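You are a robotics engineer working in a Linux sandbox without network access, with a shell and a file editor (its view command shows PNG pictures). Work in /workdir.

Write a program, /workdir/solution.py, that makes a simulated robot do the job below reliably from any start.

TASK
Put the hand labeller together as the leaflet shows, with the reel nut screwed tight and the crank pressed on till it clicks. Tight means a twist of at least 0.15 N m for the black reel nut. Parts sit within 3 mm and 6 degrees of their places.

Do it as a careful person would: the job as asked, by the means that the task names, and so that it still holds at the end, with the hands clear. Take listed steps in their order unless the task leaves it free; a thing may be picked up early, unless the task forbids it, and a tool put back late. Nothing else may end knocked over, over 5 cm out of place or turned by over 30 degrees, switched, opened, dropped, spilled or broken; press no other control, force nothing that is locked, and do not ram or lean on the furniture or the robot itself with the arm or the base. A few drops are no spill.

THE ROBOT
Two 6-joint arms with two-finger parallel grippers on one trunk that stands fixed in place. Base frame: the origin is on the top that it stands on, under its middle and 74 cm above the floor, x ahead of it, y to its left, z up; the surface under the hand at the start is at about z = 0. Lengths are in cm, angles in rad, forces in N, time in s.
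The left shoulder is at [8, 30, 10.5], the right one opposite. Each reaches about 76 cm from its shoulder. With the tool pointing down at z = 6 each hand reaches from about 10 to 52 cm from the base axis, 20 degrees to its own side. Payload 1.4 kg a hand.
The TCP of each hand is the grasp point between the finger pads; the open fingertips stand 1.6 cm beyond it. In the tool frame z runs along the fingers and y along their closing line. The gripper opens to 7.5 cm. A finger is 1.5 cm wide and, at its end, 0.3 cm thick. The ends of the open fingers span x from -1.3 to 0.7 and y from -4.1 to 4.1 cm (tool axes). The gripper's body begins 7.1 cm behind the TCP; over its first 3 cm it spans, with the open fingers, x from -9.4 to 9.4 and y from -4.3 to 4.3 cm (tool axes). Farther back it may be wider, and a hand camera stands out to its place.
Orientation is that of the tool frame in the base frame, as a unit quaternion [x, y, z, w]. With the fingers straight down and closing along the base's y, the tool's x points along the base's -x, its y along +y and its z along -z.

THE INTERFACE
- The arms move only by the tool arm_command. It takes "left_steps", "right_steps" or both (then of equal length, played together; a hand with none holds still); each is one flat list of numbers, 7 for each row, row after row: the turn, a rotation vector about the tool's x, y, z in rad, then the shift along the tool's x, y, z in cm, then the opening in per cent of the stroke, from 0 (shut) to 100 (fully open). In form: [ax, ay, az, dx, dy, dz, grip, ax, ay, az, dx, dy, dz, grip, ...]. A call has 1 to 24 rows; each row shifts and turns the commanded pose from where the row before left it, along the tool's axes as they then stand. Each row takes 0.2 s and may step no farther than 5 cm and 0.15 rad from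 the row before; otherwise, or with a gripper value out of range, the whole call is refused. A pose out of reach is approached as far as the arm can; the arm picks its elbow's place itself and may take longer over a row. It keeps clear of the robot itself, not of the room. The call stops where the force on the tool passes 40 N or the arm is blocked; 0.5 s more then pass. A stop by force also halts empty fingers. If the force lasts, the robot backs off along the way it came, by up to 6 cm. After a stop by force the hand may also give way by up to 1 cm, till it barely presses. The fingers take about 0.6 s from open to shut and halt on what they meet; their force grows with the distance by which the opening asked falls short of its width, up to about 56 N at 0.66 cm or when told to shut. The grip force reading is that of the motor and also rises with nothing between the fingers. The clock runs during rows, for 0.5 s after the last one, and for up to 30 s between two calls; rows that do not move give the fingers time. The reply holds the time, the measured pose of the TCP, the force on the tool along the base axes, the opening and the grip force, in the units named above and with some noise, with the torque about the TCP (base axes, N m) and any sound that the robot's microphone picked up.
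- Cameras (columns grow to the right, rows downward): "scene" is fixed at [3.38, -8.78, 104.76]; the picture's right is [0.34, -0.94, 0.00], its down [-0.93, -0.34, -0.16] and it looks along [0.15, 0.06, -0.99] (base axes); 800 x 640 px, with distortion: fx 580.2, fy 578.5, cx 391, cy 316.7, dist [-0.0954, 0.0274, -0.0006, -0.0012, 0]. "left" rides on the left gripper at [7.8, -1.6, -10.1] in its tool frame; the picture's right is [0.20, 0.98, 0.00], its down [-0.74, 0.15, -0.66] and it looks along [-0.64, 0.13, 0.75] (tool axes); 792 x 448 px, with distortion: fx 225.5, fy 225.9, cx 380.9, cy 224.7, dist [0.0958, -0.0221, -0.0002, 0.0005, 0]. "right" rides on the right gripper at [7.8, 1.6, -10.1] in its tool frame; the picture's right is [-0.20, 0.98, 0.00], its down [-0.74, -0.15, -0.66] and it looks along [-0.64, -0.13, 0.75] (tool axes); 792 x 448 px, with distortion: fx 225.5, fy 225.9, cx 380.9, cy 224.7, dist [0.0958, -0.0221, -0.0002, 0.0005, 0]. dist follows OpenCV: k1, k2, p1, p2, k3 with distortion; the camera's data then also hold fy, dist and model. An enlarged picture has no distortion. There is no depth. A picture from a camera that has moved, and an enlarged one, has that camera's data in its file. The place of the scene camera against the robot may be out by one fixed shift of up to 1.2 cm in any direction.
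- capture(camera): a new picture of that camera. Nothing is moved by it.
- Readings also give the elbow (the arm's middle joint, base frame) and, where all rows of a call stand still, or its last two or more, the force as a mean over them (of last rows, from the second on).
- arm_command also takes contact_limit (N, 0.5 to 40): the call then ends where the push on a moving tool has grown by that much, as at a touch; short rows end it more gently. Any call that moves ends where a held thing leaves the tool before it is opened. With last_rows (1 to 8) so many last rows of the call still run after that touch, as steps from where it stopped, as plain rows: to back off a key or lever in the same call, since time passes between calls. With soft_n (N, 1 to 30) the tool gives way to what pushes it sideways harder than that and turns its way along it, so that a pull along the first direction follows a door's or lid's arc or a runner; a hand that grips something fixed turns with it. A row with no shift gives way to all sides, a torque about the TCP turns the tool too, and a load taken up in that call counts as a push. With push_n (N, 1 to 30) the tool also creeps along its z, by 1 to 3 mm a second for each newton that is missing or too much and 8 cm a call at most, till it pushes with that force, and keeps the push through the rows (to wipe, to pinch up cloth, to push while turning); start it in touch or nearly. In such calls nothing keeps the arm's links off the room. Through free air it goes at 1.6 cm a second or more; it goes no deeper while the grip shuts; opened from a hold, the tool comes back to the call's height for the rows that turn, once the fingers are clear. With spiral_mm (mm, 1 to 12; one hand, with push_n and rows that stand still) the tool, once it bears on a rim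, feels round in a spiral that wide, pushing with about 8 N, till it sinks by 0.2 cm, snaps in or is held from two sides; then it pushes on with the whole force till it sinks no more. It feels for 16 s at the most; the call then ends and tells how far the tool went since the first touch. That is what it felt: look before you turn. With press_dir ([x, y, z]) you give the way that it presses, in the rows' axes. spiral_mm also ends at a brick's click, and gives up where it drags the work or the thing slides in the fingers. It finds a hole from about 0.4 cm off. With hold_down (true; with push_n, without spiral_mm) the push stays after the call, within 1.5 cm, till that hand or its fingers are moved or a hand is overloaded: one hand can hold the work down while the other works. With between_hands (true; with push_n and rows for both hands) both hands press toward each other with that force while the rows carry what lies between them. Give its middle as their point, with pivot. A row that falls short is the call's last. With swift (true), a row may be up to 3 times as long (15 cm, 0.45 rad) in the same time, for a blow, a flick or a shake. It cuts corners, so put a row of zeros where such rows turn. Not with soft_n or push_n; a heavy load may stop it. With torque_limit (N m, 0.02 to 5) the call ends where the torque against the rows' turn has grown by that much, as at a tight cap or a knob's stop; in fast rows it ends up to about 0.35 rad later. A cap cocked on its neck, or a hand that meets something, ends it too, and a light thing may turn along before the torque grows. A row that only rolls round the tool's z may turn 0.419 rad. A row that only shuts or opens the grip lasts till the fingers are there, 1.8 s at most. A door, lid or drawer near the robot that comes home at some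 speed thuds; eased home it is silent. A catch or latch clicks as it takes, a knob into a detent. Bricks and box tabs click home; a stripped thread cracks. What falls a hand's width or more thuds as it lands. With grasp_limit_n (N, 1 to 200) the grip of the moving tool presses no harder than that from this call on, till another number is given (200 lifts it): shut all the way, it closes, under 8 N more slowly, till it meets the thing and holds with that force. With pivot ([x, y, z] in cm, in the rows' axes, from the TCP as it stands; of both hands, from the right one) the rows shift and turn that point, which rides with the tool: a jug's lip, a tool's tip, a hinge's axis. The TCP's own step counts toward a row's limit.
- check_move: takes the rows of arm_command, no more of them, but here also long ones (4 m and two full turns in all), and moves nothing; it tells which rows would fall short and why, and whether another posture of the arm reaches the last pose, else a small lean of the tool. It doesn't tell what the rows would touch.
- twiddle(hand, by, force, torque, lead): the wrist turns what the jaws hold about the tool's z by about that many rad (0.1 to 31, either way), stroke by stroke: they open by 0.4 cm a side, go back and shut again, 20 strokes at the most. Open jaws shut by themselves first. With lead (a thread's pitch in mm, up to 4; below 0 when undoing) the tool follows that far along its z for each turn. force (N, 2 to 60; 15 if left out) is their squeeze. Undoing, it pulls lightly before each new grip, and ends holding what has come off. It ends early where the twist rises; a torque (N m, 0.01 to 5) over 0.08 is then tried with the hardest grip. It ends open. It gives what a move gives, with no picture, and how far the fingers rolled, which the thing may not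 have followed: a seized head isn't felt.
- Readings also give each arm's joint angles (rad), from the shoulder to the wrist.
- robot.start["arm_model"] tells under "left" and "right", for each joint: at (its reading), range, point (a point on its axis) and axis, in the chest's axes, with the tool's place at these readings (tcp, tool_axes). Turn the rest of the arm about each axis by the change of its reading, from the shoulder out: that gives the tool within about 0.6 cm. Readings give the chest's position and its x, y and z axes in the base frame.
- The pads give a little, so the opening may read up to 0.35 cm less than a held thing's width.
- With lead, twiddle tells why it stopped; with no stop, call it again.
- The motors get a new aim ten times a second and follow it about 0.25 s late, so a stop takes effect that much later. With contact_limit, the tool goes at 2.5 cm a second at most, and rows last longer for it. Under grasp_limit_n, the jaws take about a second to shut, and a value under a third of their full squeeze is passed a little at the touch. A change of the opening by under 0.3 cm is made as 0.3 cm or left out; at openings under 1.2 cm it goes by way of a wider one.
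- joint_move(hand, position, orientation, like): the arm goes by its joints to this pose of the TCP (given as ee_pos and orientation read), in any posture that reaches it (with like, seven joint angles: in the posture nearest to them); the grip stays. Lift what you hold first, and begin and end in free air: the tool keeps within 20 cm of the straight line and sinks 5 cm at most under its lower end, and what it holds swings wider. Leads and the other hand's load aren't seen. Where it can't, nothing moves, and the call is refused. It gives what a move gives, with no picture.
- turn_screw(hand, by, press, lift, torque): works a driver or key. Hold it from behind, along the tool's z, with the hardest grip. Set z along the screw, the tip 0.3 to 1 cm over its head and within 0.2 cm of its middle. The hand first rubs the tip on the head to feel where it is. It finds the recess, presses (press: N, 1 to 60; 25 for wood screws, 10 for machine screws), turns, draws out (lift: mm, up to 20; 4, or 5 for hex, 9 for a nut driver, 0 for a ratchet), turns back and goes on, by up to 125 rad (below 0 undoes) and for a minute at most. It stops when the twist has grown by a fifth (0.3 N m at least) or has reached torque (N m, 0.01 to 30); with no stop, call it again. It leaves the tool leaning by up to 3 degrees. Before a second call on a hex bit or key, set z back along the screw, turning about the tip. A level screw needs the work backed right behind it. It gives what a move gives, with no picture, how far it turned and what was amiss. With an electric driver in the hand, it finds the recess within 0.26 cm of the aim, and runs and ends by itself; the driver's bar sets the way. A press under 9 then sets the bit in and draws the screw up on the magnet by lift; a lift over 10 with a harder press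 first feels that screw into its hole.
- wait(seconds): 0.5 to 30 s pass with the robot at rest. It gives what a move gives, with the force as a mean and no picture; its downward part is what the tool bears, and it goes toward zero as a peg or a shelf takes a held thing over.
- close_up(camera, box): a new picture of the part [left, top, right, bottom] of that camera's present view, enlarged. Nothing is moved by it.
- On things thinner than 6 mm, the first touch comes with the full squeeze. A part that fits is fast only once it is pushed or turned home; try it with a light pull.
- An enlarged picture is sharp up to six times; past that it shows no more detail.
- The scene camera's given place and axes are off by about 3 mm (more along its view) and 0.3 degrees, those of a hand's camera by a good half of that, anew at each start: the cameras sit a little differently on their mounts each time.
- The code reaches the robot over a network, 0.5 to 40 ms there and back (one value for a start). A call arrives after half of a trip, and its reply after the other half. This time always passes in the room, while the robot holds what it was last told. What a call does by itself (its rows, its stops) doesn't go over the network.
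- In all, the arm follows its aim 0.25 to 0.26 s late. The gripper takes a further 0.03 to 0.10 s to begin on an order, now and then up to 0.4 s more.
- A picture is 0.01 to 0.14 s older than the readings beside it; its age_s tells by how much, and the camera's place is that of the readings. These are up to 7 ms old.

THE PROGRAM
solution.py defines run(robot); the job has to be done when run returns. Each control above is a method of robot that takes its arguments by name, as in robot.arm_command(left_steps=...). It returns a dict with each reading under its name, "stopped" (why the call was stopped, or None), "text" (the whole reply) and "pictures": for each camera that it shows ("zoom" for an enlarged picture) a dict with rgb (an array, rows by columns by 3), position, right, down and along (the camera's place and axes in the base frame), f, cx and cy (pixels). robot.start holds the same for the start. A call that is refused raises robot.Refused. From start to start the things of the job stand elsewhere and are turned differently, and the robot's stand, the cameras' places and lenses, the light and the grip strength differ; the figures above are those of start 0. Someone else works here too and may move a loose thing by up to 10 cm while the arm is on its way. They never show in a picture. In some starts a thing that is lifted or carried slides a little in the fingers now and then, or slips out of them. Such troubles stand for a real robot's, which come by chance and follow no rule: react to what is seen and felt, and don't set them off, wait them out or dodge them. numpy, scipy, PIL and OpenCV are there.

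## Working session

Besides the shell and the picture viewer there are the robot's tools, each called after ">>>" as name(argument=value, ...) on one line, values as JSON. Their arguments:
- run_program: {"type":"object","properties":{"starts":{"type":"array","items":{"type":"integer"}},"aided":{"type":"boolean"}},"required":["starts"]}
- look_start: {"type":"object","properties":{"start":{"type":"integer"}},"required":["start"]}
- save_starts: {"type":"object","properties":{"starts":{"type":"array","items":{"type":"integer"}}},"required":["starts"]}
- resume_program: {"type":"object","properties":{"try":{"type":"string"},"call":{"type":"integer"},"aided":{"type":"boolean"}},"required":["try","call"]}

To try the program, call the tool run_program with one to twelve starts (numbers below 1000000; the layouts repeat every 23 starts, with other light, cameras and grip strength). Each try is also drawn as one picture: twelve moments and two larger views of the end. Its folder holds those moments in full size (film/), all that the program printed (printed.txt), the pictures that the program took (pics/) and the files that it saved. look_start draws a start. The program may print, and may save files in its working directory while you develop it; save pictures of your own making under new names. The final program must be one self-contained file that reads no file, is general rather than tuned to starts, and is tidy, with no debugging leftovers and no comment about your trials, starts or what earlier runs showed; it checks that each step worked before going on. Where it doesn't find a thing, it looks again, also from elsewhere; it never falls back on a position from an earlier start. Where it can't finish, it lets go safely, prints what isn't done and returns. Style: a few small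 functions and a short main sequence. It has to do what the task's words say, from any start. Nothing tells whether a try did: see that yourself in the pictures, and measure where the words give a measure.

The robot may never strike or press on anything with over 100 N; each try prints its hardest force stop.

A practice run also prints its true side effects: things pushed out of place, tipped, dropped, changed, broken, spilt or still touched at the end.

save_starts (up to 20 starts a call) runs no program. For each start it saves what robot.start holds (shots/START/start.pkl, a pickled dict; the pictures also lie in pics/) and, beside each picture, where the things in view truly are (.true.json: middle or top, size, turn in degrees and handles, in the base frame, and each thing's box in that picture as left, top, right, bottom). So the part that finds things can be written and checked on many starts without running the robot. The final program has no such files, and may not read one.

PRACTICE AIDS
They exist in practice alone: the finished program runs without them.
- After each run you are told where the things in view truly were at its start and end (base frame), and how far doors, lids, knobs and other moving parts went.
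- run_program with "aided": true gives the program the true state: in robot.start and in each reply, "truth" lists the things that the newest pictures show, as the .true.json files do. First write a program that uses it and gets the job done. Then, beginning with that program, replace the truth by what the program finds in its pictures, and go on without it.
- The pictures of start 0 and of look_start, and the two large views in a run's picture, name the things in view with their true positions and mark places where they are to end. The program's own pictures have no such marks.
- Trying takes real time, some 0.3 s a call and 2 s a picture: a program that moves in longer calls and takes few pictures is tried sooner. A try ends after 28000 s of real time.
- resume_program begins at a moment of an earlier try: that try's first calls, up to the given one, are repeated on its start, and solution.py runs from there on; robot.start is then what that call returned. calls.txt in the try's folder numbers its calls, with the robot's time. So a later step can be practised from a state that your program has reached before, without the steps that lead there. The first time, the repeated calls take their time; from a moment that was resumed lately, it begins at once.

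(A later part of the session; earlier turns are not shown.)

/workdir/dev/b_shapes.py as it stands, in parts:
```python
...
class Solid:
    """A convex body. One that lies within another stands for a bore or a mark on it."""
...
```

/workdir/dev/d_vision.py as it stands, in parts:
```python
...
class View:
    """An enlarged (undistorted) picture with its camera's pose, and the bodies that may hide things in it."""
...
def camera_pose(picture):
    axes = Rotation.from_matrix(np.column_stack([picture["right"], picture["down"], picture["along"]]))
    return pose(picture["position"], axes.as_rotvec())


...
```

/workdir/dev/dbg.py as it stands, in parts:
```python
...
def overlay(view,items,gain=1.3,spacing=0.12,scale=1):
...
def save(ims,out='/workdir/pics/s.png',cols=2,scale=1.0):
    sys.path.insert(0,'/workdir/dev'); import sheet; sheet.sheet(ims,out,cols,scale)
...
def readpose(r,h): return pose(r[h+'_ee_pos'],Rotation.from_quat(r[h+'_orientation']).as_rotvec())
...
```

```bash
cd /workdir/dev; cat a_geometry.py b_shapes.py c_arm.py
```

```text
import itertools

import cv2
import numpy as np
from numpy.linalg import inv, norm
from scipy.spatial import ConvexHull
from scipy.spatial.transform import Rotation

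# ---------------------------------------------------------------- poses (4 x 4, cm and rad)

X, Y, Z = np.eye(3)
DEG = np.pi / 180


def pose(at=(0, 0, 0), turn=(0, 0, 0)):
    """Pose(s) from a place and a rotation vector."""
    at, turn = np.broadcast_arrays(np.array(at, float), np.array(turn, float))
    out = np.zeros(at.shape[:-1] + (4, 4))
    out[..., :3, :3] = Rotation.from_rotvec(turn.reshape(-1, 3).copy()).as_matrix().reshape(at.shape + (3,))
    out[..., :3, 3], out[..., 3, 3] = at, 1
    return out


def frame(x, y, z, at):
    out = np.eye(4)
    out[:3] = np.column_stack([x, y, z, at])
    return out


def spin(axis, angle):
    return pose(turn=np.multiply.outer(angle, axis))


def turn_of(p):
    return Rotation.from_matrix(p[..., :3, :3]).as_rotvec()


def place(p, points):
    """Points carried by a pose."""
    return np.asarray(points) @ np.swapaxes(p[..., :3, :3], -1, -2) + (p[:3, 3] if p.ndim == 2 else p[..., None, :3, 3])


def nudge(p, step):
    """A pose turned about its own origin by step[:3] and shifted by step[3:], both along the outer axes."""
    out = pose(turn=step[:3]) @ p
    out[:3, 3] = p[:3, 3] + step[3:]
    return out


def gap(start, goal):
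    """The step that nudges start onto goal."""
    return np.r_[turn_of(goal @ inv(start)), goal[:3, 3] - start[:3, 3]]


def unit(v):
    return v / np.maximum(norm(v, axis=-1, keepdims=True), 1e-9)


def angle_between(a, b):
    return np.arctan2(norm(np.cross(a, b), axis=-1), np.sum(a * b, axis=-1))


# ---------------------------------------------------------------- shapes

class Solid:
    """A convex body. One that lies within another stands for a bore or a mark on it."""

    def __init__(self, points, colour=None, weight=1.0):
        self.points, self.colour, self.weight = np.array(points, float), colour, weight
        hull = ConvexHull(self.points)
        self.planes = np.unique(hull.equations.round(5), axis=0)
        face, corner = np.nonzero(hull.neighbors > np.arange(len(hull.simplices))[:, None])
        normals = hull.equations[np.stack([face, hull.neighbors[face, corner]], 1), :3]
        ends = np.stack([hull.simplices[face, (corner + k) % 3] for k in (1, 2)], 1)
        bend = angle_between(normals[:, 0], normals[:, 1])
        self.ends, self.normals, self.sharp = ends[bend > 0.01], normals[bend > 0.01], bend[bend > 0.01] > 50 * DEG
        self.middle = (self.points.min(0) + self.points.max(0)) / 2
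        self.radius = norm(self.points - self.middle, axis=1).max()

    def outline(self, eye, spacing):
        """Evenly spread points, with their directions, on the edges that show from eye."""
        facing = np.einsum("eki,ei->ek", self.normals, eye - self.points[self.ends[:, 0]]) > 0.05
        ends = self.ends[(facing[:, 0] != facing[:, 1]) | (facing.all(1) & self.sharp)]
        start, span = self.points[ends[:, 0]], self.points[ends[:, 1]] - self.points[ends[:, 0]]
        length = norm(span, axis=1)
        count = np.floor(length / spacing + np.arange(len(ends)) * 0.618 % 1).astype(int)
        edge = np.repeat(np.arange(len(ends)), count)
        share = (np.arange(len(edge)) - (np.cumsum(count) - count)[edge] + 0.5) / count[edge]
        self.last = ends[edge], share  # DEV
        return start[edge] + share[:, None] * span[edge], unit(span[edge])

    def hides(self, points, eye, margin):
        """Which points lie behind this body, grown by margin, as seen from eye."""
        rays = eye - points
        near = norm(np.cross(self.middle - points, unit(rays)), axis=1) < self.radius + margin
        out = np.zeros(len(points), bool)
        depth = points[near] @ self.planes[:, :3].T + self.planes[:, 3] - margin
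        rate = rays[near] @ self.planes[:, :3].T
        cross = -depth / np.where(np.abs(rate) < 1e-9, 1e-9, rate)
        out[near] = np.where(rate < 0, cross, 0).max(1, initial=0) < np.where(rate >= 0, cross, 1).min(1, initial=1)
        return out

    def distance(self, points):
        return (points @ self.planes[:, :3].T + self.planes[:, 3]).max(-1)


def lathe(profile, at=(0, 0), sides=40, **looks):
    """A body of revolution about z from (radius, height) pairs."""
    a = np.arange(sides) * 2 * np.pi / sides
    return Solid([(at[0] + r * c, at[1] + r * s, z) for r, z in profile for c, s in zip(np.cos(a), np.sin(a))], **looks)


def drum(radius, low, high, at=(0, 0), **looks):
    return lathe([(radius, low), (radius, high)], at, **looks)


def prism(corners, low, high, **looks):
    return Solid([(x, y, z) for z in (low, high) for x, y in corners], **looks)


def box(xs, ys, zs, rounding=0.0, **looks):
    corners = np.array(list(itertools.product(xs, ys, zs)), float)
    if not rounding:
        return Solid(corners, **looks)
    outward = np.sign(corners - corners.mean(0))
    ball = unit(np.array([d for d in itertools.product(range(4), repeat=3) if sum(d) == 3], float))
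    return Solid((corners[:, None] + rounding * outward[:, None] * (ball - 1)).reshape(-1, 3), **looks)


# ---------------------------------------------------------------- the arm's kinematics

HANDS = ("left", "right")
SHOULDER = {"left": np.array([6.0, 30.0, 10.5]), "right": np.array([6.0, -30.0, 10.5])}
LINKS = [((0, 0, 0), Z), ((2, 0, 0), Y), ((0, 0, 26.4), Y), ((-6, 0, 24.5), Y), ((0, 0, 7.4), X), ((0, 0, 0), Z)]
TOOL = pose((4.4, 0, 16.65))
LOWEST = np.array([-2.58, -1.53, 0.04, -1.536, -1.536, -2.059])
HIGHEST = np.array([2.58, 2.05, 3.05, 1.536, 1.536, 2.059])


def link_poses(hand, q):
    """The frames of the six joints and of the tool, for joint angles (... x 6)."""
    frames = [pose(SHOULDER[hand])]
    for k, (offset, axis) in enumerate(LINKS):
        frames.append(frames[-1] @ pose(offset, np.multiply.outer(q[..., k], axis)))
    return frames[1:] + [frames[-1] @ TOOL]


def joints_for(hand, tool):
    """Joint angles for tool pose(s), and how far (rad) they stay from every limit; below zero: out of reach."""
    wrist = (tool @ inv(TOOL))[..., :3, 3] - SHOULDER[hand]
    swing = np.arctan2(wrist[..., 1], wrist[..., 0])
    local = spin(Z, -swing) @ tool
    pitch = np.arctan2(local[..., 0, 2], local[..., 2, 2]) % (2 * np.pi)
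    yaw = -np.arcsin(np.clip(local[..., 1, 2], -1, 1))
    rest = spin(X, -yaw) @ spin(Y, -pitch) @ local
    out = np.hypot(wrist[..., 0], wrist[..., 1]) - 2 - 7.4 * np.sin(pitch)
    up = wrist[..., 2] - 7.4 * np.cos(pitch)
    upper, fore = 26.4, np.hypot(6, 24.5)
    cosine = (out ** 2 + up ** 2 - upper ** 2 - fore ** 2) / (2 * upper * fore)
    bend = np.arccos(np.clip(cosine, -1, 1))
    lift = np.arctan2(out, up) - np.arctan2(fore * np.sin(bend), upper + fore * np.cos(bend))
    elbow = bend + np.arctan2(6, 24.5)
    q = np.stack([swing, lift, elbow, pitch - lift - elbow, yaw, np.arctan2(rest[..., 1, 0], rest[..., 0, 0])], -1)
    return q, np.minimum(np.minimum(q - LOWEST, HIGHEST - q).min(-1), 2 * (0.97 - cosine))


def pointing(at, heading, lean=0.0):
    """Tool pose(s) with the fingers down, the camera behind them as seen along heading, leaning that way by lean."""
    return pose(at) @ spin(Z, heading) @ spin(Y, np.pi - lean)
```

```bash
cd /workdir/dev; cat d_vision.py core.py dbg.py
```

```text
# ---------------------------------------------------------------- fitting shapes to pictures

class View:
    """An enlarged (undistorted) picture with its camera's pose, and the bodies that may hide things in it."""

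    def __init__(self, picture, camera=None, screens=()):
        self.camera = camera_pose(picture) if camera is None else camera
        self.f, self.centre = picture["f"], np.array([picture["cx"], picture["cy"]])
        self.image, self.screens = picture["rgb"].astype(np.float32), list(screens)
        self.size = np.array(self.image.shape[1::-1])
        self.slopes = {}

    def project(self, points):
        local = place(inv(self.camera), points)
        return self.f * local[..., :2] / np.maximum(local[..., 2:], 1e-3) + self.centre

    def ray(self, pixels):
        flat = (np.asarray(pixels, float) - self.centre) / self.f
        return np.concatenate([flat, np.ones_like(flat[..., :1])], -1) @ self.camera[:3, :3].T

    def on_level(self, pixels, height):
        ray = self.ray(pixels)
        return self.camera[:3, 3] + ray * (height - self.camera[2, 3]) / ray[..., 2:]

    def holds(self, pixels, border=3):
        return ((pixels > border) & (pixels < self.size - 1 - border)).all(-1)

    def edge_strength(self, pixels, normals, level):
        """Colour change across the normals at pixels (points x steps x 2), in units of the picture's grain."""
        if level not in self.slopes:
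            image = self.image
            for _ in range(level):
                image = cv2.pyrDown(image)
            image = cv2.GaussianBlur(image, (0, 0), 0.8)
            gx, gy = cv2.Sobel(image, -1, 1, 0), cv2.Sobel(image, -1, 0, 1)
            self.slopes[level] = gx, gy, np.median(norm(gx[::3, ::3], axis=2)) + 1.5
        gx, gy, grain = self.slopes[level]
        at = (pixels / 2 ** level).astype(np.float32)
        gx, gy = (cv2.remap(g, at, None, cv2.INTER_LINEAR) for g in (gx, gy))
        nx, ny = normals.T[:, :, None, None].astype(np.float32)
        across, along = norm(gx * nx + gy * ny, axis=2), norm(gy * nx - gx * ny, axis=2)
        return np.maximum(across - along, 0) * self.holds(pixels) / grain


def camera_pose(picture):
    axes = Rotation.from_matrix(np.column_stack([picture["right"], picture["down"], picture["along"]]))
    return pose(picture["position"], axes.as_rotvec())


def contour(view, shape, at, spacing):
    """The visible edge points of a shape at a pose: places and directions in its own frame, and weights."""
    eye = place(inv(at), view.camera[:3, 3])
    found = [solid.outline(eye, spacing * min(1.0, solid.radius ** 0.5) if solid.weight else np.inf) for solid in shape]
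    points, tangents = (np.concatenate(part) for part in zip(*found))
    owner = np.repeat(np.arange(len(shape)), [len(p) for p, _ in found])
    world = place(at, points)
    keep = view.holds(view.project(world)) & (norm(np.cross(tangents, unit(eye - points)), axis=1) > 0.15)
    for index, solid in enumerate(shape):
        keep &= ~solid.hides(points, eye, -0.01) | (owner == index)
    for solids, where, margin in view.screens:
        back = inv(where)
        for solid in solids:
            keep &= ~solid.hides(place(back, world), place(back, view.camera[:3, 3]), margin)
    view.last = owner[keep], np.concatenate([s.last[0] for s in shape])[keep], np.concatenate([s.last[1] for s in shape])[keep]  # DEV
    return points[keep], tangents[keep], np.array([solid.weight for solid in shape])[owner[keep]]


class Matches:
    """The picture's edges found within reach (cm) across a shape's contour."""

    STEPS = np.arange(-9, 10)

    def __init__(self, view, shape, at, reach, spacing):
        self.view = view
        self.points, tangents, self.weights = contour(view, shape, at, spacing)
        world = place(at, self.points)
        self.pixels = view.project(world)
        along = unit(view.project(world + 0.01 * tangents @ at[:3, :3].T) - self.pixels)
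        self.normals = along[:, ::-1] * [1, -1]
        self.offsets = self.strength = np.zeros((len(world), len(self.STEPS) - 2))
        self.stride = 1.0
        if len(world):
            self.stride = max(0.7, reach * view.f / np.median(norm(world - view.camera[:3, 3], axis=1)) / 8)
            line = self.pixels[:, None] + self.stride * self.STEPS[:, None] * self.normals[:, None]
            s = view.edge_strength(line, self.normals, int(np.clip(np.log2(self.stride) + 0.2, 0, 4)))
            before, here, after = s[:, :-2], s[:, 1:-1], s[:, 2:]
            self.offsets = self.stride * (self.STEPS[1:-1] + 0.5 * (before - after) / np.minimum(before - 2 * here + after, -1e-6))
            self.strength = ((here > before) & (here >= after)) * here ** 2 / (here ** 2 + 25)
            self.strength *= np.sqrt(here / (here.max(1, keepdims=True) + 1e-6))

    def pull(self, at, width):
        """Per point: the way (pixels) to the likely edge, the trust in it, and how a step of the pose moves it."""
        world = place(at, self.points)
        shift = np.sum((self.view.project(world) - self.pixels) * self.normals, 1)
        miss = self.offsets - shift[:, None]
        chance = self.strength * np.exp(-0.5 * (miss / (width * self.stride)) ** 2)
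        total = chance.sum(1)
        local = place(inv(self.view.camera), world)
        slope = np.column_stack([self.normals, -np.sum(self.normals * local[:, :2], 1) / local[:, 2]])
        slope = (self.view.f / local[:, 2:] * slope) @ self.view.camera[:3, :3].T
        jacobian = np.hstack([np.cross(world - at[:3, 3], slope), slope])
        return (chance * miss).sum(1) / (total + 1e-9), total / (total + 0.15), jacobian


class Fit:
    """A fitted pose with its covariance, and the share (score) of the contour's weight that lies on edges."""

    def __init__(self, at, cov, score, seen):
        self.at, self.cov, self.score, self.seen = at, cov, score, seen


def fit(views, shape, prior, cov, reaches, start=None, spacing=0.3):
    """The pose near prior that lays the shape's contour on the edges of the pictures."""
    at, belief = (prior if start is None else start), inv(cov)
    for reach in reaches:
        matches = [Matches(view, shape, at, reach, spacing) for view in views]
        for width in (4, 3, 2, 1.5, 1, 0.8, 0.8):
            information, wanted = belief.copy(), belief @ gap(at, prior)
            for match in matches:
                miss, trust, jacobian = match.pull(at, width)
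                weighted = jacobian.T * (0.1 * trust * match.weights / (width * match.stride) ** 2)
                information += weighted @ jacobian
                wanted += weighted @ miss
            at = nudge(at, np.linalg.solve(information, wanted))
    seen = sum(match.weights.sum() for match in matches)
    found = sum(match.pull(at, 0.8)[1] @ match.weights for match in matches)
    return Fit(at, inv(information), found / (seen + 1e-6), seen)


def spread(turn, shift):
    """A covariance from the spreads of turn (rad) and shift (cm), each one number or three."""
    return np.diag(np.r_[np.ones(3) * turn, np.ones(3) * shift] ** 2)
for _f in ('a_geometry','b_shapes','c_arm','d_vision','dbg'): exec(compile(open(f'/workdir/dev/{_f}.py').read(),_f,'exec'))
import pickle,glob,sys,time,os
np.set_printoptions(precision=3,suppress=True,linewidth=200)
def overlay(view,items,gain=1.3,spacing=0.12,scale=1):
    im=np.clip(view.image*gain,0,255).astype(np.uint8).copy()
    if scale!=1: im=cv2.resize(im,None,fx=scale,fy=scale,interpolation=cv2.INTER_CUBIC)
    cols=[(255,0,255),(255,255,0),(0,255,255),(255,0,0)]
    for k,(shape,at) in enumerate(items):
        pts,_,_=contour(view,shape,at,spacing)
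        for u in view.project(place(at,pts)):
            u=(u+0.5)*scale-0.5
            cv2.circle(im,(int(round(u[0]*16)),int(round(u[1]*16))),8,cols[k%4],-1,cv2.LINE_AA,4)
    return im
def save(ims,out='/workdir/pics/s.png',cols=2,scale=1.0):
    sys.path.insert(0,'/workdir/dev'); import sheet; sheet.sheet(ims,out,cols,scale)
def ld(f): return pickle.load(open(f,'rb'))
def readpose(r,h): return pose(r[h+'_ee_pos'],Rotation.from_quat(r[h+'_orientation']).as_rotvec())
def fmt(p): return f"{p[:3,3].round(2)} {np.degrees(turn_of(p)).round(1)}"
```

```bash
cd /workdir/dev; cat lib0.py lib1.py ba.py fit_arm_error.py sheet.py; cat ../solution.py; ls ../runs/006_start2
```

```text
import numpy as np, pickle, time, cv2
from scipy.spatial.transform import Rotation as Rot
np.set_printoptions(precision=3,suppress=True,linewidth=200)
def T(R=np.eye(3),p=(0,0,0)):
    M=np.eye(4); M[:3,:3]=R; M[:3,3]=p; return M
def rv(v): return Rot.from_rotvec(v).as_matrix()
def logR(R): return Rot.from_matrix(R).as_rotvec()
inv=np.linalg.inv
DOWN=np.diag([-1.,1,-1])
def down(yaw=0,pitch=0,roll=0):
    return rv([0,0,np.radians(yaw)])@DOWN@rv([0,np.radians(pitch),0])@rv([np.radians(roll),0,0])
def campose(p): return T(np.column_stack([p['right'],p['down'],p['along']]),p['position'])
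def project(p,X):
    X=np.atleast_2d(X); C=inv(campose(p)); Y=X@C[:3,:3].T+C[:3,3]
    x,y=Y[:,0]/Y[:,2],Y[:,1]/Y[:,2]
    if 'dist' in p:
        k1,k2,p1,p2,k3=p['dist']; r2=x*x+y*y; s=1+k1*r2+k2*r2*r2+k3*r2**3
        x,y=x*s+2*p1*x*y+p2*(r2+2*x*x),y*s+p1*(r2+2*y*y)+2*p2*x*y
    return np.column_stack([p['f']*x+p['cx'],p.get('fy',p['f'])*y+p['cy']])
class Dev:
    def __init__(s,robot):
        s.robot=robot; s.r=robot.start; s.grip={'left':100,'right':100}; s.n=0; s.log=[]
        s.cam={k:v for k,v in robot.start['pictures'].items()}
        s.mount={h:inv(s.pose(h))@campose(s.cam[h]) for h in ('left','right') if h in s.cam}
    def pose(s,h): return T(Rot.from_quat(s.r[h+'_orientation']).as_matrix(),s.r[h+'_ee_pos'])
    def cmd(s,h,rows,**k):
        s.r=s.robot.arm_command(**{h+'_steps':[float(v) for row in rows for v in row]},**k)
        if s.r['stopped']: print('STOPPED',s.r['stopped'])
        return s.r
    def rows(s,h,goal,step=3.0,turn=0.14,start=None):
        A=s.pose(h) if start is None else start
        w=logR(A[:3,:3].T@goal[:3,:3]); d=goal[:3,3]-A[:3,3]
        n=int(max(1,np.ceil(np.linalg.norm(w)/turn),np.ceil(np.linalg.norm(d)/step)))
        out=[]
        for i in range(n):
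            R=A[:3,:3]@rv(w*i/n)
            out.append([*(w/n),*(R.T@d/n),s.grip[h]])
        return out
    def go(s,h,goal,fix=1,step=3.0,**k):
        for it in range(1+fix):
            rows=s.rows(h,goal,step)
            for i in range(0,len(rows),24):
                s.cmd(h,rows[i:i+24],**k)
                if s.r['stopped']: return s.r
        e=inv(goal)@s.pose(h)
        print('go',h,goal[:3,3],'err',e[:3,3],np.degrees(logR(e[:3,:3])),'q',s.r[h+'_joint angles'],'F',s.r[h+'_force'])
        return s.r
    def setgrip(s,h,g,**k):
        s.grip[h]=g; s.cmd(h,[[0,0,0,0,0,0,g]],**k)
    def keep(s,tag,cam,r):
        p=r['pictures'].get('zoom') or r['pictures'][cam]
        d=dict(tag=tag,cam=cam,pic=p,read={k:v for k,v in s.r.items() if k not in ('pictures','text')},truth=r.get('truth'))
        pickle.dump(d,open(f'p{s.n:03d}_{tag}.pkl','wb')); s.n+=1
        return p
    def shot(s,cam,tag=''): return s.keep(tag,cam,s.robot.capture(camera=cam))
    def view(s,cam):
        p=dict(s.cam[cam])
        if cam!='scene':
            C=s.pose(cam)@s.mount[cam]; p.update(right=C[:3,0],down=C[:3,1],along=C[:3,2],position=C[:3,3])
        return p
    def zoom(s,cam,X,k=6,tag=''):
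        p=s.view(cam); H,W=p['rgb'].shape[:2]
        u,v=project(p,np.array(X,float))[0]
        w,h=W/k/2,H/k/2
        u=np.clip(u,w,W-w); v=np.clip(v,h,H-h)
        return s.keep(tag,cam,s.robot.close_up(camera=cam,box=[int(u-w),int(v-h),int(u+w),int(v+h)]))
exec(open('/workdir/dev/lib0.py').read())
exec(open('/workdir/dev/core.py').read())
class Dev2(Dev):
    def jgo(s,h,goal,fix=0):
        q0,_=joints_for(h,s.pose(h)); q1,m=joints_for(h,goal)
        if m<0: print('unreachable',h,fmt(goal),m); return False
        for n in range(1,80):
            P=link_poses(h,np.linspace(q0,q1,n+1))[-1]; D=inv(P[:-1])@P[1:]
            rows=np.hstack([turn_of(D),D[:,:3,3],np.full((n,1),s.grip[h])])
            if norm(rows[:,:3],axis=1).max()<0.14 and norm(rows[:,3:6],axis=1).max()<4: break
        for i in range(0,n,24): s.cmd(h,rows[i:i+24])
        e=gap(goal,s.pose(h)); 0 and print('jgo',h,fmt(goal),'err',np.degrees(e[:3]).round(1),e[3:].round(2),'minz',P[:,2,3].min().round(1))
        return True
    def full(s,cam,tag=''):
        H,W=s.cam[cam]['rgb'].shape[:2]
        return s.keep(tag,cam,s.robot.close_up(camera=cam,box=[0,0,W,H]))
    def park(s,h):
        sg=1 if h=='left' else -1
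        s.jgo(h,pointing(SHOULDER[h]*[1,1,0]+[26*np.cos(.7),sg*26*np.sin(.7),20],sg*.7,0.35))
def az(h,p): return np.arctan2(p[1]-SHOULDER[h][1],p[0]-SHOULDER[h][0])
exec(open('/workdir/dev/core.py').read())
_S=Solid
class _Pts:
    def __init__(s,points,**k): s.points=np.array(points,float)
def points_of(fn,p):
    global Solid
    Solid=_Pts
    try: return [s.points for s in fn(**p)]
    finally: Solid=_S
def bundle(fn,p,free,groups,reaches=(0.15,0.1,0.08,0.06),spacing=0.2,psig=0.1):
    """groups: list of dict(views, at, prior, cov)"""
    p=dict(p); p0=dict(p)
    for reach in reaches:
        shape=fn(**p); P0=points_of(fn,p); off=np.cumsum([0]+[len(a) for a in P0]); P0=np.vstack(P0)
        D=np.stack([(np.vstack(points_of(fn,{**p,k:p[k]+1e-3}))-P0)/1e-3 for k in free],-1)
        H=np.eye(len(free))/psig**2; b=np.array([p0[k]-p[k] for k in free])/psig**2; sc=[]
        for g in groups:
            F=fit(g['views'],shape,g['prior'],g['cov'],[reach],start=g['at'],spacing=spacing); g['at']=F.at; g['score']=F.score; sc.append(F.score)
            A=np.zeros((6+len(free),)*2); c=np.zeros(6+len(free)); A[:6,:6]=inv(g['cov']); c[:6]=A[:6,:6]@gap(F.at,g['prior'])
            for v in g['views']:
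                m=Matches(v,shape,F.at,reach,spacing); own,ends,share=v.last
                if not len(own): continue
                miss,trust,J=m.pull(F.at,1.5)
                dP=D[off[own]+ends[:,0]]*(1-share)[:,None,None]+D[off[own]+ends[:,1]]*share[:,None,None]
                J=np.hstack([J,np.einsum('ni,nik->nk',J[:,3:]@F.at[:3,:3],dP)])
                W=J.T*(0.1*trust*m.weights/(1.5*m.stride)**2); A+=W@J; c+=W@miss
            K=A[6:,:6]@inv(A[:6,:6]); H+=A[6:,6:]-K@A[:6,6:]; b+=c[6:]-K@c[:6]
        d=np.linalg.solve(H,b)
        for k,x in zip(free,d): p[k]+=x
        sd=np.sqrt(np.diag(inv(H)))
    print('score',np.mean(sc).round(3),np.min(sc).round(2),' '.join(f'{k}={p[k]:.3f}'+(f'±{s:.2f}' if s>0.01 else '') for k,s in zip(free,sd)))
    return p
def multi(views,shape,prior,cov,reaches,n=12,spacing=0.6,seed=0,k=0.4):
    rng=np.random.default_rng(seed); L=np.linalg.cholesky(cov)
    return max((fit(views,shape,prior,cov,reaches,start=nudge(prior,L@rng.normal(size=6)*k*(i>0)),spacing=spacing) for i in range(n)),key=lambda f:f.score)
def truthpose(t):
    return pose([*t['centre'][:2],t['foot_top_z'][0]],[0,0,t['yaw']*DEG])
def mount_of(start,h): return inv(readpose(start,h))@camera_pose(start['pictures'][h])
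def rough_hand(w):
    out=[box((-9,1.8),(-4.6,4.6),(-16,-6.5))]
    for s in (1,-1):
        out.append(Solid([(x,s*(w/2+y),z) for x,y,z in [(-.5,0,1.6),(.8,0,1.6),(-.5,.3,1.6),(.8,.3,1.6),(1.1,0,-7),(-6.5,0,-7),(1.1,2.2,-6.5),(-6.5,2.2,-6.5)]]))
    return out
exec(open('/workdir/dev/ba.py').read())
from scipy.optimize import least_squares
G=ld('dev/basegroups.pkl')
MASS=[(1,(0,0,13),1.5),(2,(-5,0,13),1.0),(3,(-2,0,4),.45),(4,(0,0,2),.4),(5,(1,0,7),.7)]
def torques(h,q):
    F=link_poses(h,q); t=np.zeros(6)
    for k,c,m in MASS:
        w=place(F[k],np.array(c,float))
        for j in range(k+1): t[j]+=np.cross(w-F[j][:3,3],[0,0,-m*9.81])@(F[j][:3,:3]@LINKS[j][1])/100
    return t
for run in ('runs/005_start2','runs/005_start9','runs/005_start7'):
  for h in HANDS:
    gs=[g for g in G if g['run']==run and g['cam']==h and g['score']>0.54]
    Tt=[g['true']@inv(g['at'])@g['read'] for g in gs]; Q=[joints_for(h,g['read'])[0] for g in gs]; TQ=[torques(h,q) for q in Q]
    E=np.array([gap(g['read'],t) for g,t in zip(gs,Tt)]); print(run,h,len(gs),'mean',np.degrees(E[:,:3].mean(0)).round(1),E[:,3:].mean(0).round(2),'sd',np.degrees(E[:,:3].std(0)).round(2),E[:,3:].std(0).round(2))
    for name,sig in (('dq+M+B',[.05]*6+[.003]*3+[.2]*3+[.005]*3+[.05]*3+[1e-6]*6),('+base',[.05]*6+[.003]*3+[.2]*3+[.05]*3+[1]*3+[1e-6]*6),('+flex',[.05]*6+[.003]*3+[.2]*3+[.005]*3+[.05]*3+[.01]*6),('all',[.05]*6+[.03]*3+[1]*3+[.05]*3+[1]*3+[.01]*6)):
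        sig=np.array(sig)
        def res(x):
            return np.array([gap(pose(x[15:18]+[30,0,0],x[12:15])@pose([-30,0,0])@link_poses(h,q+x[:6]+x[18:24]*tq)[-1]@pose(x[9:12],x[6:9]),t) for q,t,tq in zip(Q,Tt,TQ)])
        x=least_squares(lambda x:np.r_[(res(x*sig)/([.002]*3+[.04]*3)).ravel(),x],np.zeros(24)).x*sig; r=res(x)
        print('  ',name,'rms',np.degrees(r[:,:3].std(0)).round(2),r[:,3:].std(0).round(3),'dq',np.degrees(x[:6]).round(1),'M',np.degrees(x[6:9]).round(1),x[9:12].round(2),*(('B',np.degrees(x[12:15]).round(1),x[15:18].round(1)) if name in('+base','all') else ()),*(('flex',np.degrees(x[19:23]).round(2)) if name in('+flex','all') else ()))
import sys,pickle,numpy as np,cv2,os
def load(f):
    if f.endswith('.pkl'): return pickle.load(open(f,'rb'))['pic']['rgb']
    return cv2.imread(f)[:,:,::-1]
def sheet(files,out,cols=2,scale=1.0,gain=1.0,crop=None):
    ims=[]
    for f in files:
        a=load(f) if isinstance(f,str) else f
        if crop:
            H,W=a.shape[:2]; a=a[max(0,H//2-crop//2):H//2+crop//2,max(0,W//2-crop//2):W//2+crop//2]
        a=cv2.resize(np.clip(a*float(gain),0,255).astype(np.uint8),None,fx=scale,fy=scale,interpolation=cv2.INTER_AREA if scale<1 else cv2.INTER_CUBIC)
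        if isinstance(f,str): cv2.putText(a,os.path.basename(f)[:22],(3,12),0,0.4,(255,255,0),1)
        ims.append(a)
    H=max(a.shape[0] for a in ims); W=max(a.shape[1] for a in ims)
    rows=-(-len(ims)//cols); S=np.zeros((rows*H,cols*W,3),np.uint8)
    for i,a in enumerate(ims): S[i//cols*H:i//cols*H+a.shape[0],i%cols*W:i%cols*W+a.shape[1]]=a
    cv2.imwrite(out,S[:,:,::-1])
if __name__=='__main__':
    import argparse
    p=argparse.ArgumentParser(); p.add_argument('files',nargs='+'); p.add_argument('-o',default='/workdir/pics/s.png'); p.add_argument('-c',type=int,default=2); p.add_argument('-s',type=float,default=1); p.add_argument('-g',type=float,default=1); p.add_argument('-k',type=int)
    a=p.parse_args(); sheet(a.files,a.o,a.c,a.s,a.g,a.k)
exec(open('/workdir/dev/lib1.py').read())
def run(robot):
    d=Dev2(robot); pickle.dump(robot.start,open('start.pkl','wb'))
    for h in HANDS:
        s=1 if h=='left' else -1
        d.jgo(h,pointing([24,s*27,13],0,0))
        for g in (100,65,30,0):
            d.setgrip(h,g); d.cmd(h,[[0,0,0,0,0,0,g]]); d.zoom(h,place(d.pose(h),[0,0,-1.5]),2.6,f'finger{g}')
        d.setgrip(h,100)
    if abs(robot.start['right_ee_pos'][0]-39.71)>0.005: return
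    d.jgo('left',link_poses('left',np.array([0.2,-0.7,1.7,0.2,0,0]))[-1]); d.full('scene','park')
    for roll in (0,90,-90):
        P=pointing([30,2,22],0.93,np.pi/2)@spin(Z,roll*DEG); print(joints_for('right',P))
        d.jgo('right',P); d.zoom('scene',place(P,[0,0,-11]),2.3,f'side{roll}'); d.zoom('scene',place(P,[0,0,-3]),5,f'side{roll}')
    d.jgo('right',link_poses('right',np.array([-0.2,-0.7,1.7,0.2,0,0]))[-1]); d.full('scene','park')
calls.txt
film
film.png
p000_finger100.pkl
p001_finger65.pkl
p002_finger30.pkl
p003_finger0.pkl
p004_finger100.pkl
p005_finger65.pkl
p006_finger30.pkl
p007_finger0.pkl
p008_park.pkl
p009_side0.pkl
p010_side0.pkl
p011_side90.pkl
p012_side90.pkl
p013_side-90.pkl
p014_side-90.pkl
p015_park.pkl
pics
printed.txt
solution.py
start.pkl
```

View /workdir/start0/pics/000_scene.png

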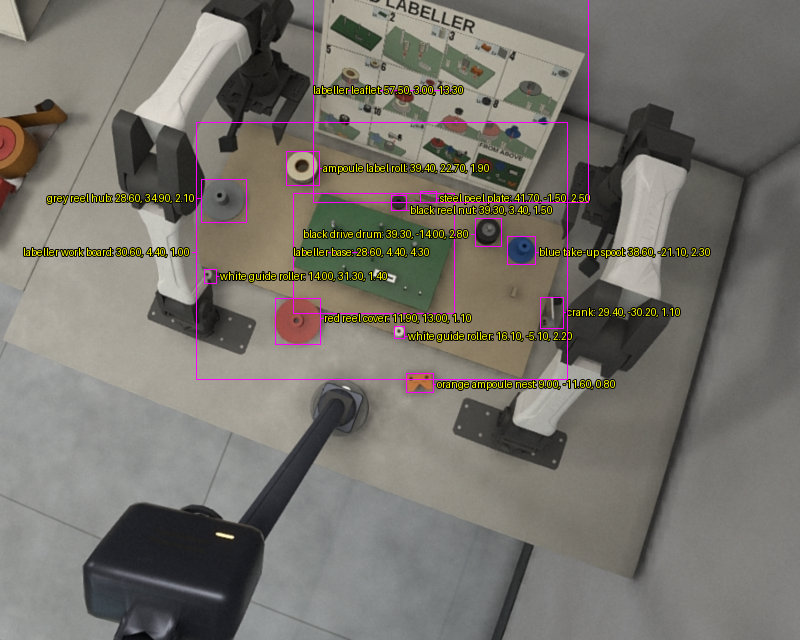

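```bash
cd /workdir; python3 dev/sheet.py runs/006_start2/p00[0-7]*.pkl -c 2 -s 0.85 -g 1.6 -o pics/s.png; python3 dev/sheet.py runs/006_start2/p009* runs/006_start2/p010* runs/006_start2/p011* runs/006_start2/p012* runs/006_start2/p013* runs/006_start2/p014* -c 2 -s 0.85 -g 1.6 -o pics/s2.png; cat tab.py; python3 tab.py | head -170
```

```text
import json,sys,glob
for s in sys.argv[1:]:
    d={}
    for cam in ('scene','left','right'):
        for t in json.load(open(f'shots/{s}/pics/000_{cam}.true.json'))['things']:
            d[(t['name'],tuple(t['centre']))]=t
    c=json.load(open(f'shots/{s}/pics/000_scene.json'))
    print('---',s,c['position'],c['along'],c['f'])
    for t in d.values():
        print(f"{t['name']:22s}",t['centre'],t['size'],t['yaw'],t['tilt'],t['foot_top_z'], {k:v for k,v in t.items() if k not in ('name','centre','size','yaw','tilt','foot_top_z','box')} or '')
```

View /workdir/pics/s.png

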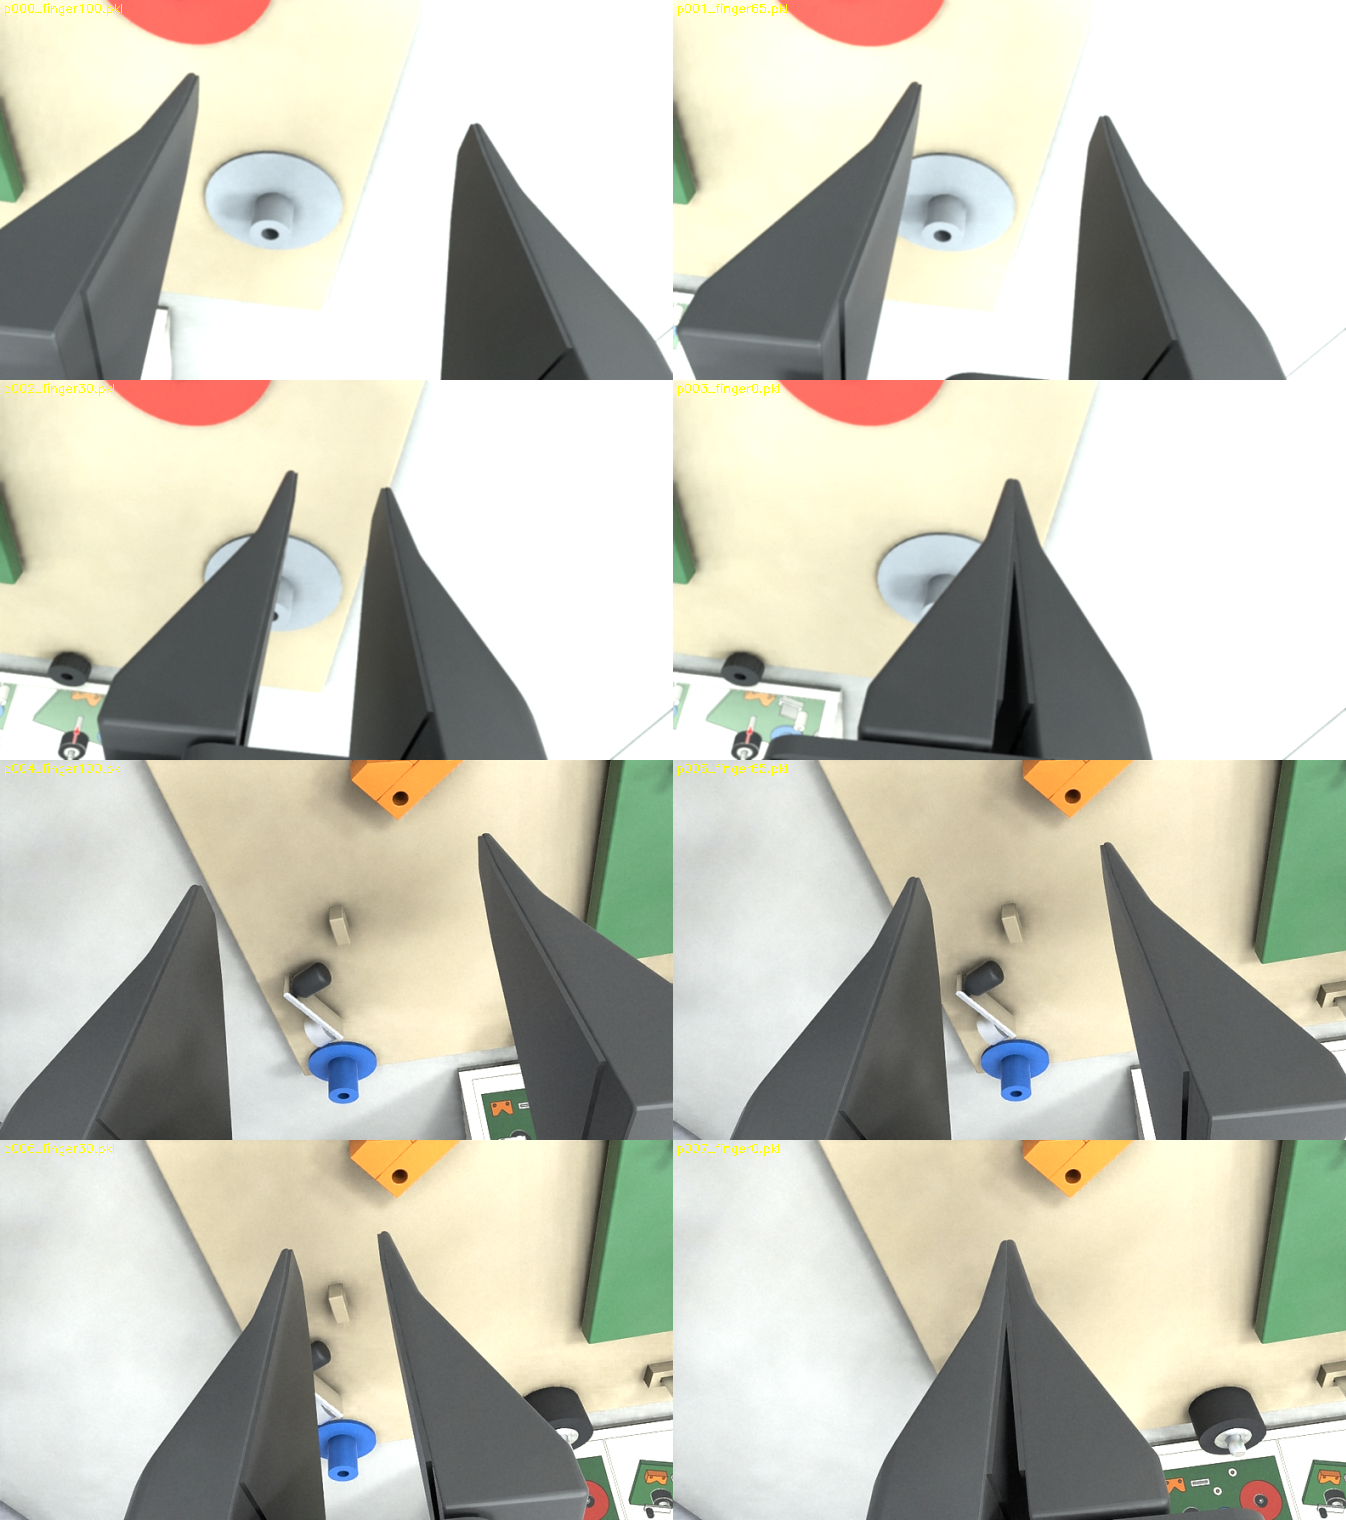

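View /workdir/pics/s2.png

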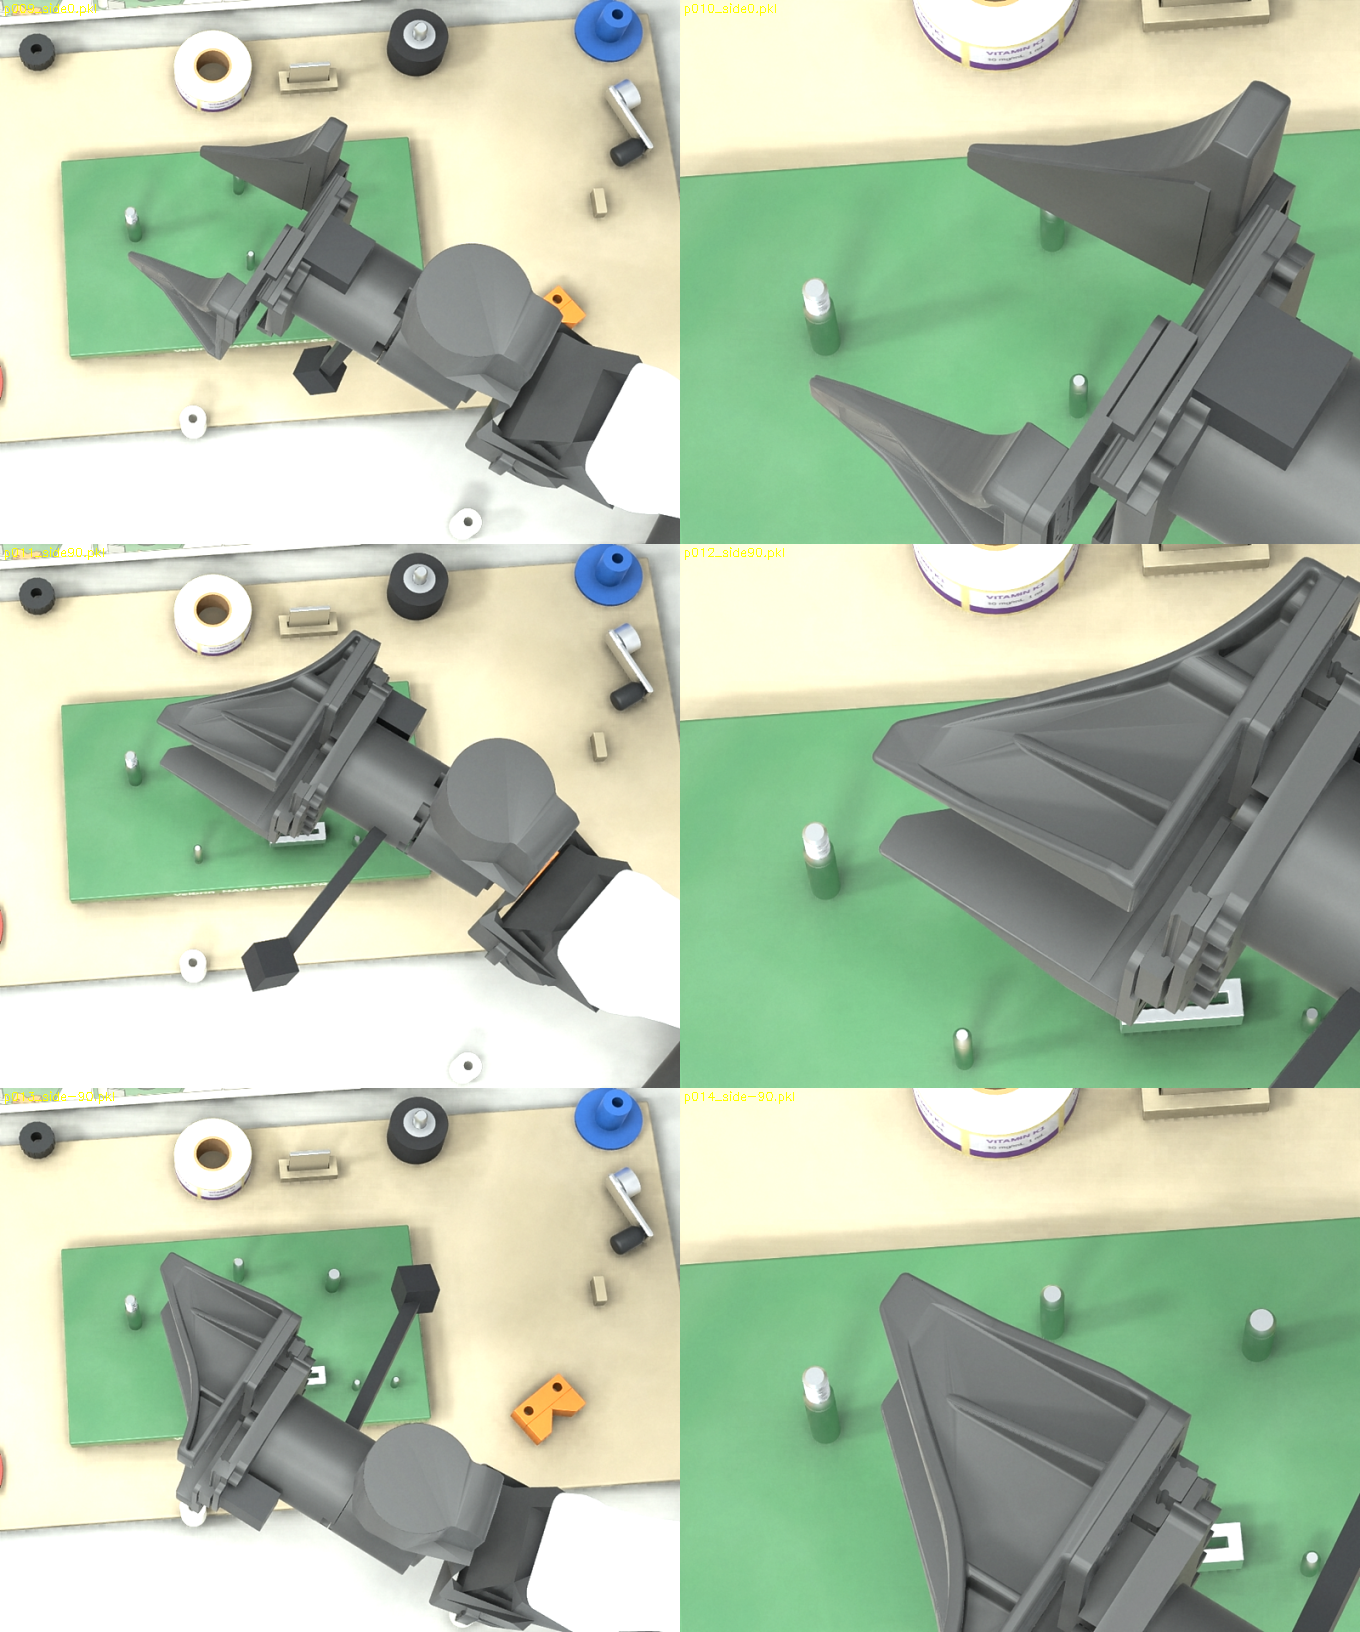

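```bash
cd /workdir; cat > /tmp/f1.py <<'E'
exec(open('/workdir/dev/ba.py').read())
P=dict(zt=1.6,xa=-.45,xb=.7,xc=1.1,zc=-4.6,t0=.3,zk=0.0,tk=.55,zr=-5.2,tr=2.7,ze=-6.2,xd=-1.5,zd=0.3,xe=-4.6)
def finger(w,zt,xa,xb,xc,zc,t0,zk,tk,zr,tr,ze,xd,zd,xe):
    out=[]
    fx=lambda z: xb+(xc-xb)*(zt-z)/(zt-zc)
    bx=lambda z: xd+(xe-xd)*(zd-z)/(zd-zc)
    for s in (1,-1):
        tip=[(xa,0,zt),(xb,0,zt),(xa,t0,zt),(xb,t0,zt),(fx(zk),tk,zk),(xd,0,zd),(xd,t0,zd),(xc,0,zc),(xe,0,zc),(xe,tk,zc)]
        root=[(fx(zk),tk,zk),(fx(zk),0.2,zk),(fx(zr),tr,zr),(fx(ze),tr,ze),(fx(ze),0.2,ze),(bx(zr),0.2,zr),(bx(zr),tr,zr),(bx(ze),tr,ze),(bx(ze),0.2,ze)]
        out+=[Solid([(x,s*(w/2+y),z) for x,y,z in pts]) for pts in (tip,root)]
    return out
run='runs/006_start2'; st=ld(run+'/start.pkl'); ims=[]
for f in sorted(glob.glob(run+'/p00[1245]*')):
    d=ld(f); h=d['cam']; T=readpose(d['read'],h); v=View(d['pic'],inv(T)@camera_pose(d['pic']))
    print(h,d['read'][h+'_width'],fmt(v.camera),v.f)
    ims.append(overlay(v,[(finger(d['read'][h+'_width'],**P),np.eye(4))],gain=2))
save(ims)
print(d['read'].keys()); print(st['text'] if 'text' in st else '')
E
python3 /tmp/f1.py; head -30 runs/006_start2/calls.txt | cut -c1-300
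```

```text
left 4.9 [  7.74  -1.59 -10.11] [-34.4 -28.   74.7] 594.8
left 2.3 [  7.74  -1.59 -10.11] [-34.4 -28.   74.7] 594.8
right 7.5 [  7.85   1.56 -10.23] [-29.4 -36.3  96.8] 591.4
right 4.9 [  7.85   1.57 -10.18] [-29.5 -36.3  96.9] 591.4
dict_keys(['stopped', 't', 'left_ee_pos', 'left_orientation', 'left_force', 'left_mean force', 'left_wrist_torque', 'left_width', 'left_grasp_force', 'left_joint angles', 'left_elbow', 'right_ee_pos', 'right_orientation', 'right_force', 'right_mean force', 'right_wrist_torque', 'right_width', 'right_grasp_force', 'right_joint angles', 'right_elbow', "right joints allow a turn about the tool's z of", 'chest position', 'chest axes', 'truth'])
t: 0.0
left_ee_pos: [39.8, 29.72, 13.16]
left_orientation: [-0.002, 1.0, -0.002, 0.001]
left_force: [-0.8, -0.5, 0.2]
left_wrist_torque: [0.01, -0.02, -0.03]
left_width: 7.5
left_grasp_force: 0.1
left_joint angles: [0.005, 0.435, 0.0, 1.269, 1.438, 1.567, 0.009]
left_elbow: [19.11, 29.9, 34.5]
right_ee_pos: [39.71, -29.76, 13.12]
right_orientation: [0.002, 1.0, 0.002, -0.001]
right_force: [0.0, 0.3, 0.1]
right_wrist_torque: [-0.02, 0.02, 0.0]
right_width: 7.5
right_grasp_force: 0.1
right_joint angles: [0.003, 0.433, 0.0, 1.272, 1.438, 1.567, 0.009]
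right_elbow: [19.1, -29.89, 34.49]
chest position: [-0.0, 0.0, 10.5]
chest axes: [[1.0, 0.0, 0.0], [0.0, 1.0, 0.0], [0.0, 0.0, 1.0]]
1 1.6 s arm_command
2 2.3 s arm_command
3 3.0 s arm_command
4 3.0 s close_up
5 3.9 s arm_command
6 4.7 s arm_command
7 4.7 s close_up
8 5.6 s arm_command
9 6.3 s arm_command
10 6.3 s close_up
11 7.3 s arm_command
12 8.0 s arm_command
13 8.0 s close_up
14 9.1 s arm_command
15 10.8 s arm_command
16 11.5 s arm_command
17 12.2 s arm_command
18 12.2 s close_up
19 13.2 s arm_command
20 13.9 s arm_command
21 13.9 s close_up
22 14.8 s arm_command
23 15.5 s arm_command
24 15.6 s close_up
25 16.5 s arm_command
26 17.2 s arm_command
27 17.2 s close_up
28 18.4 s arm_command
29 22.1 s arm_command
30 22.1 s close_up
```

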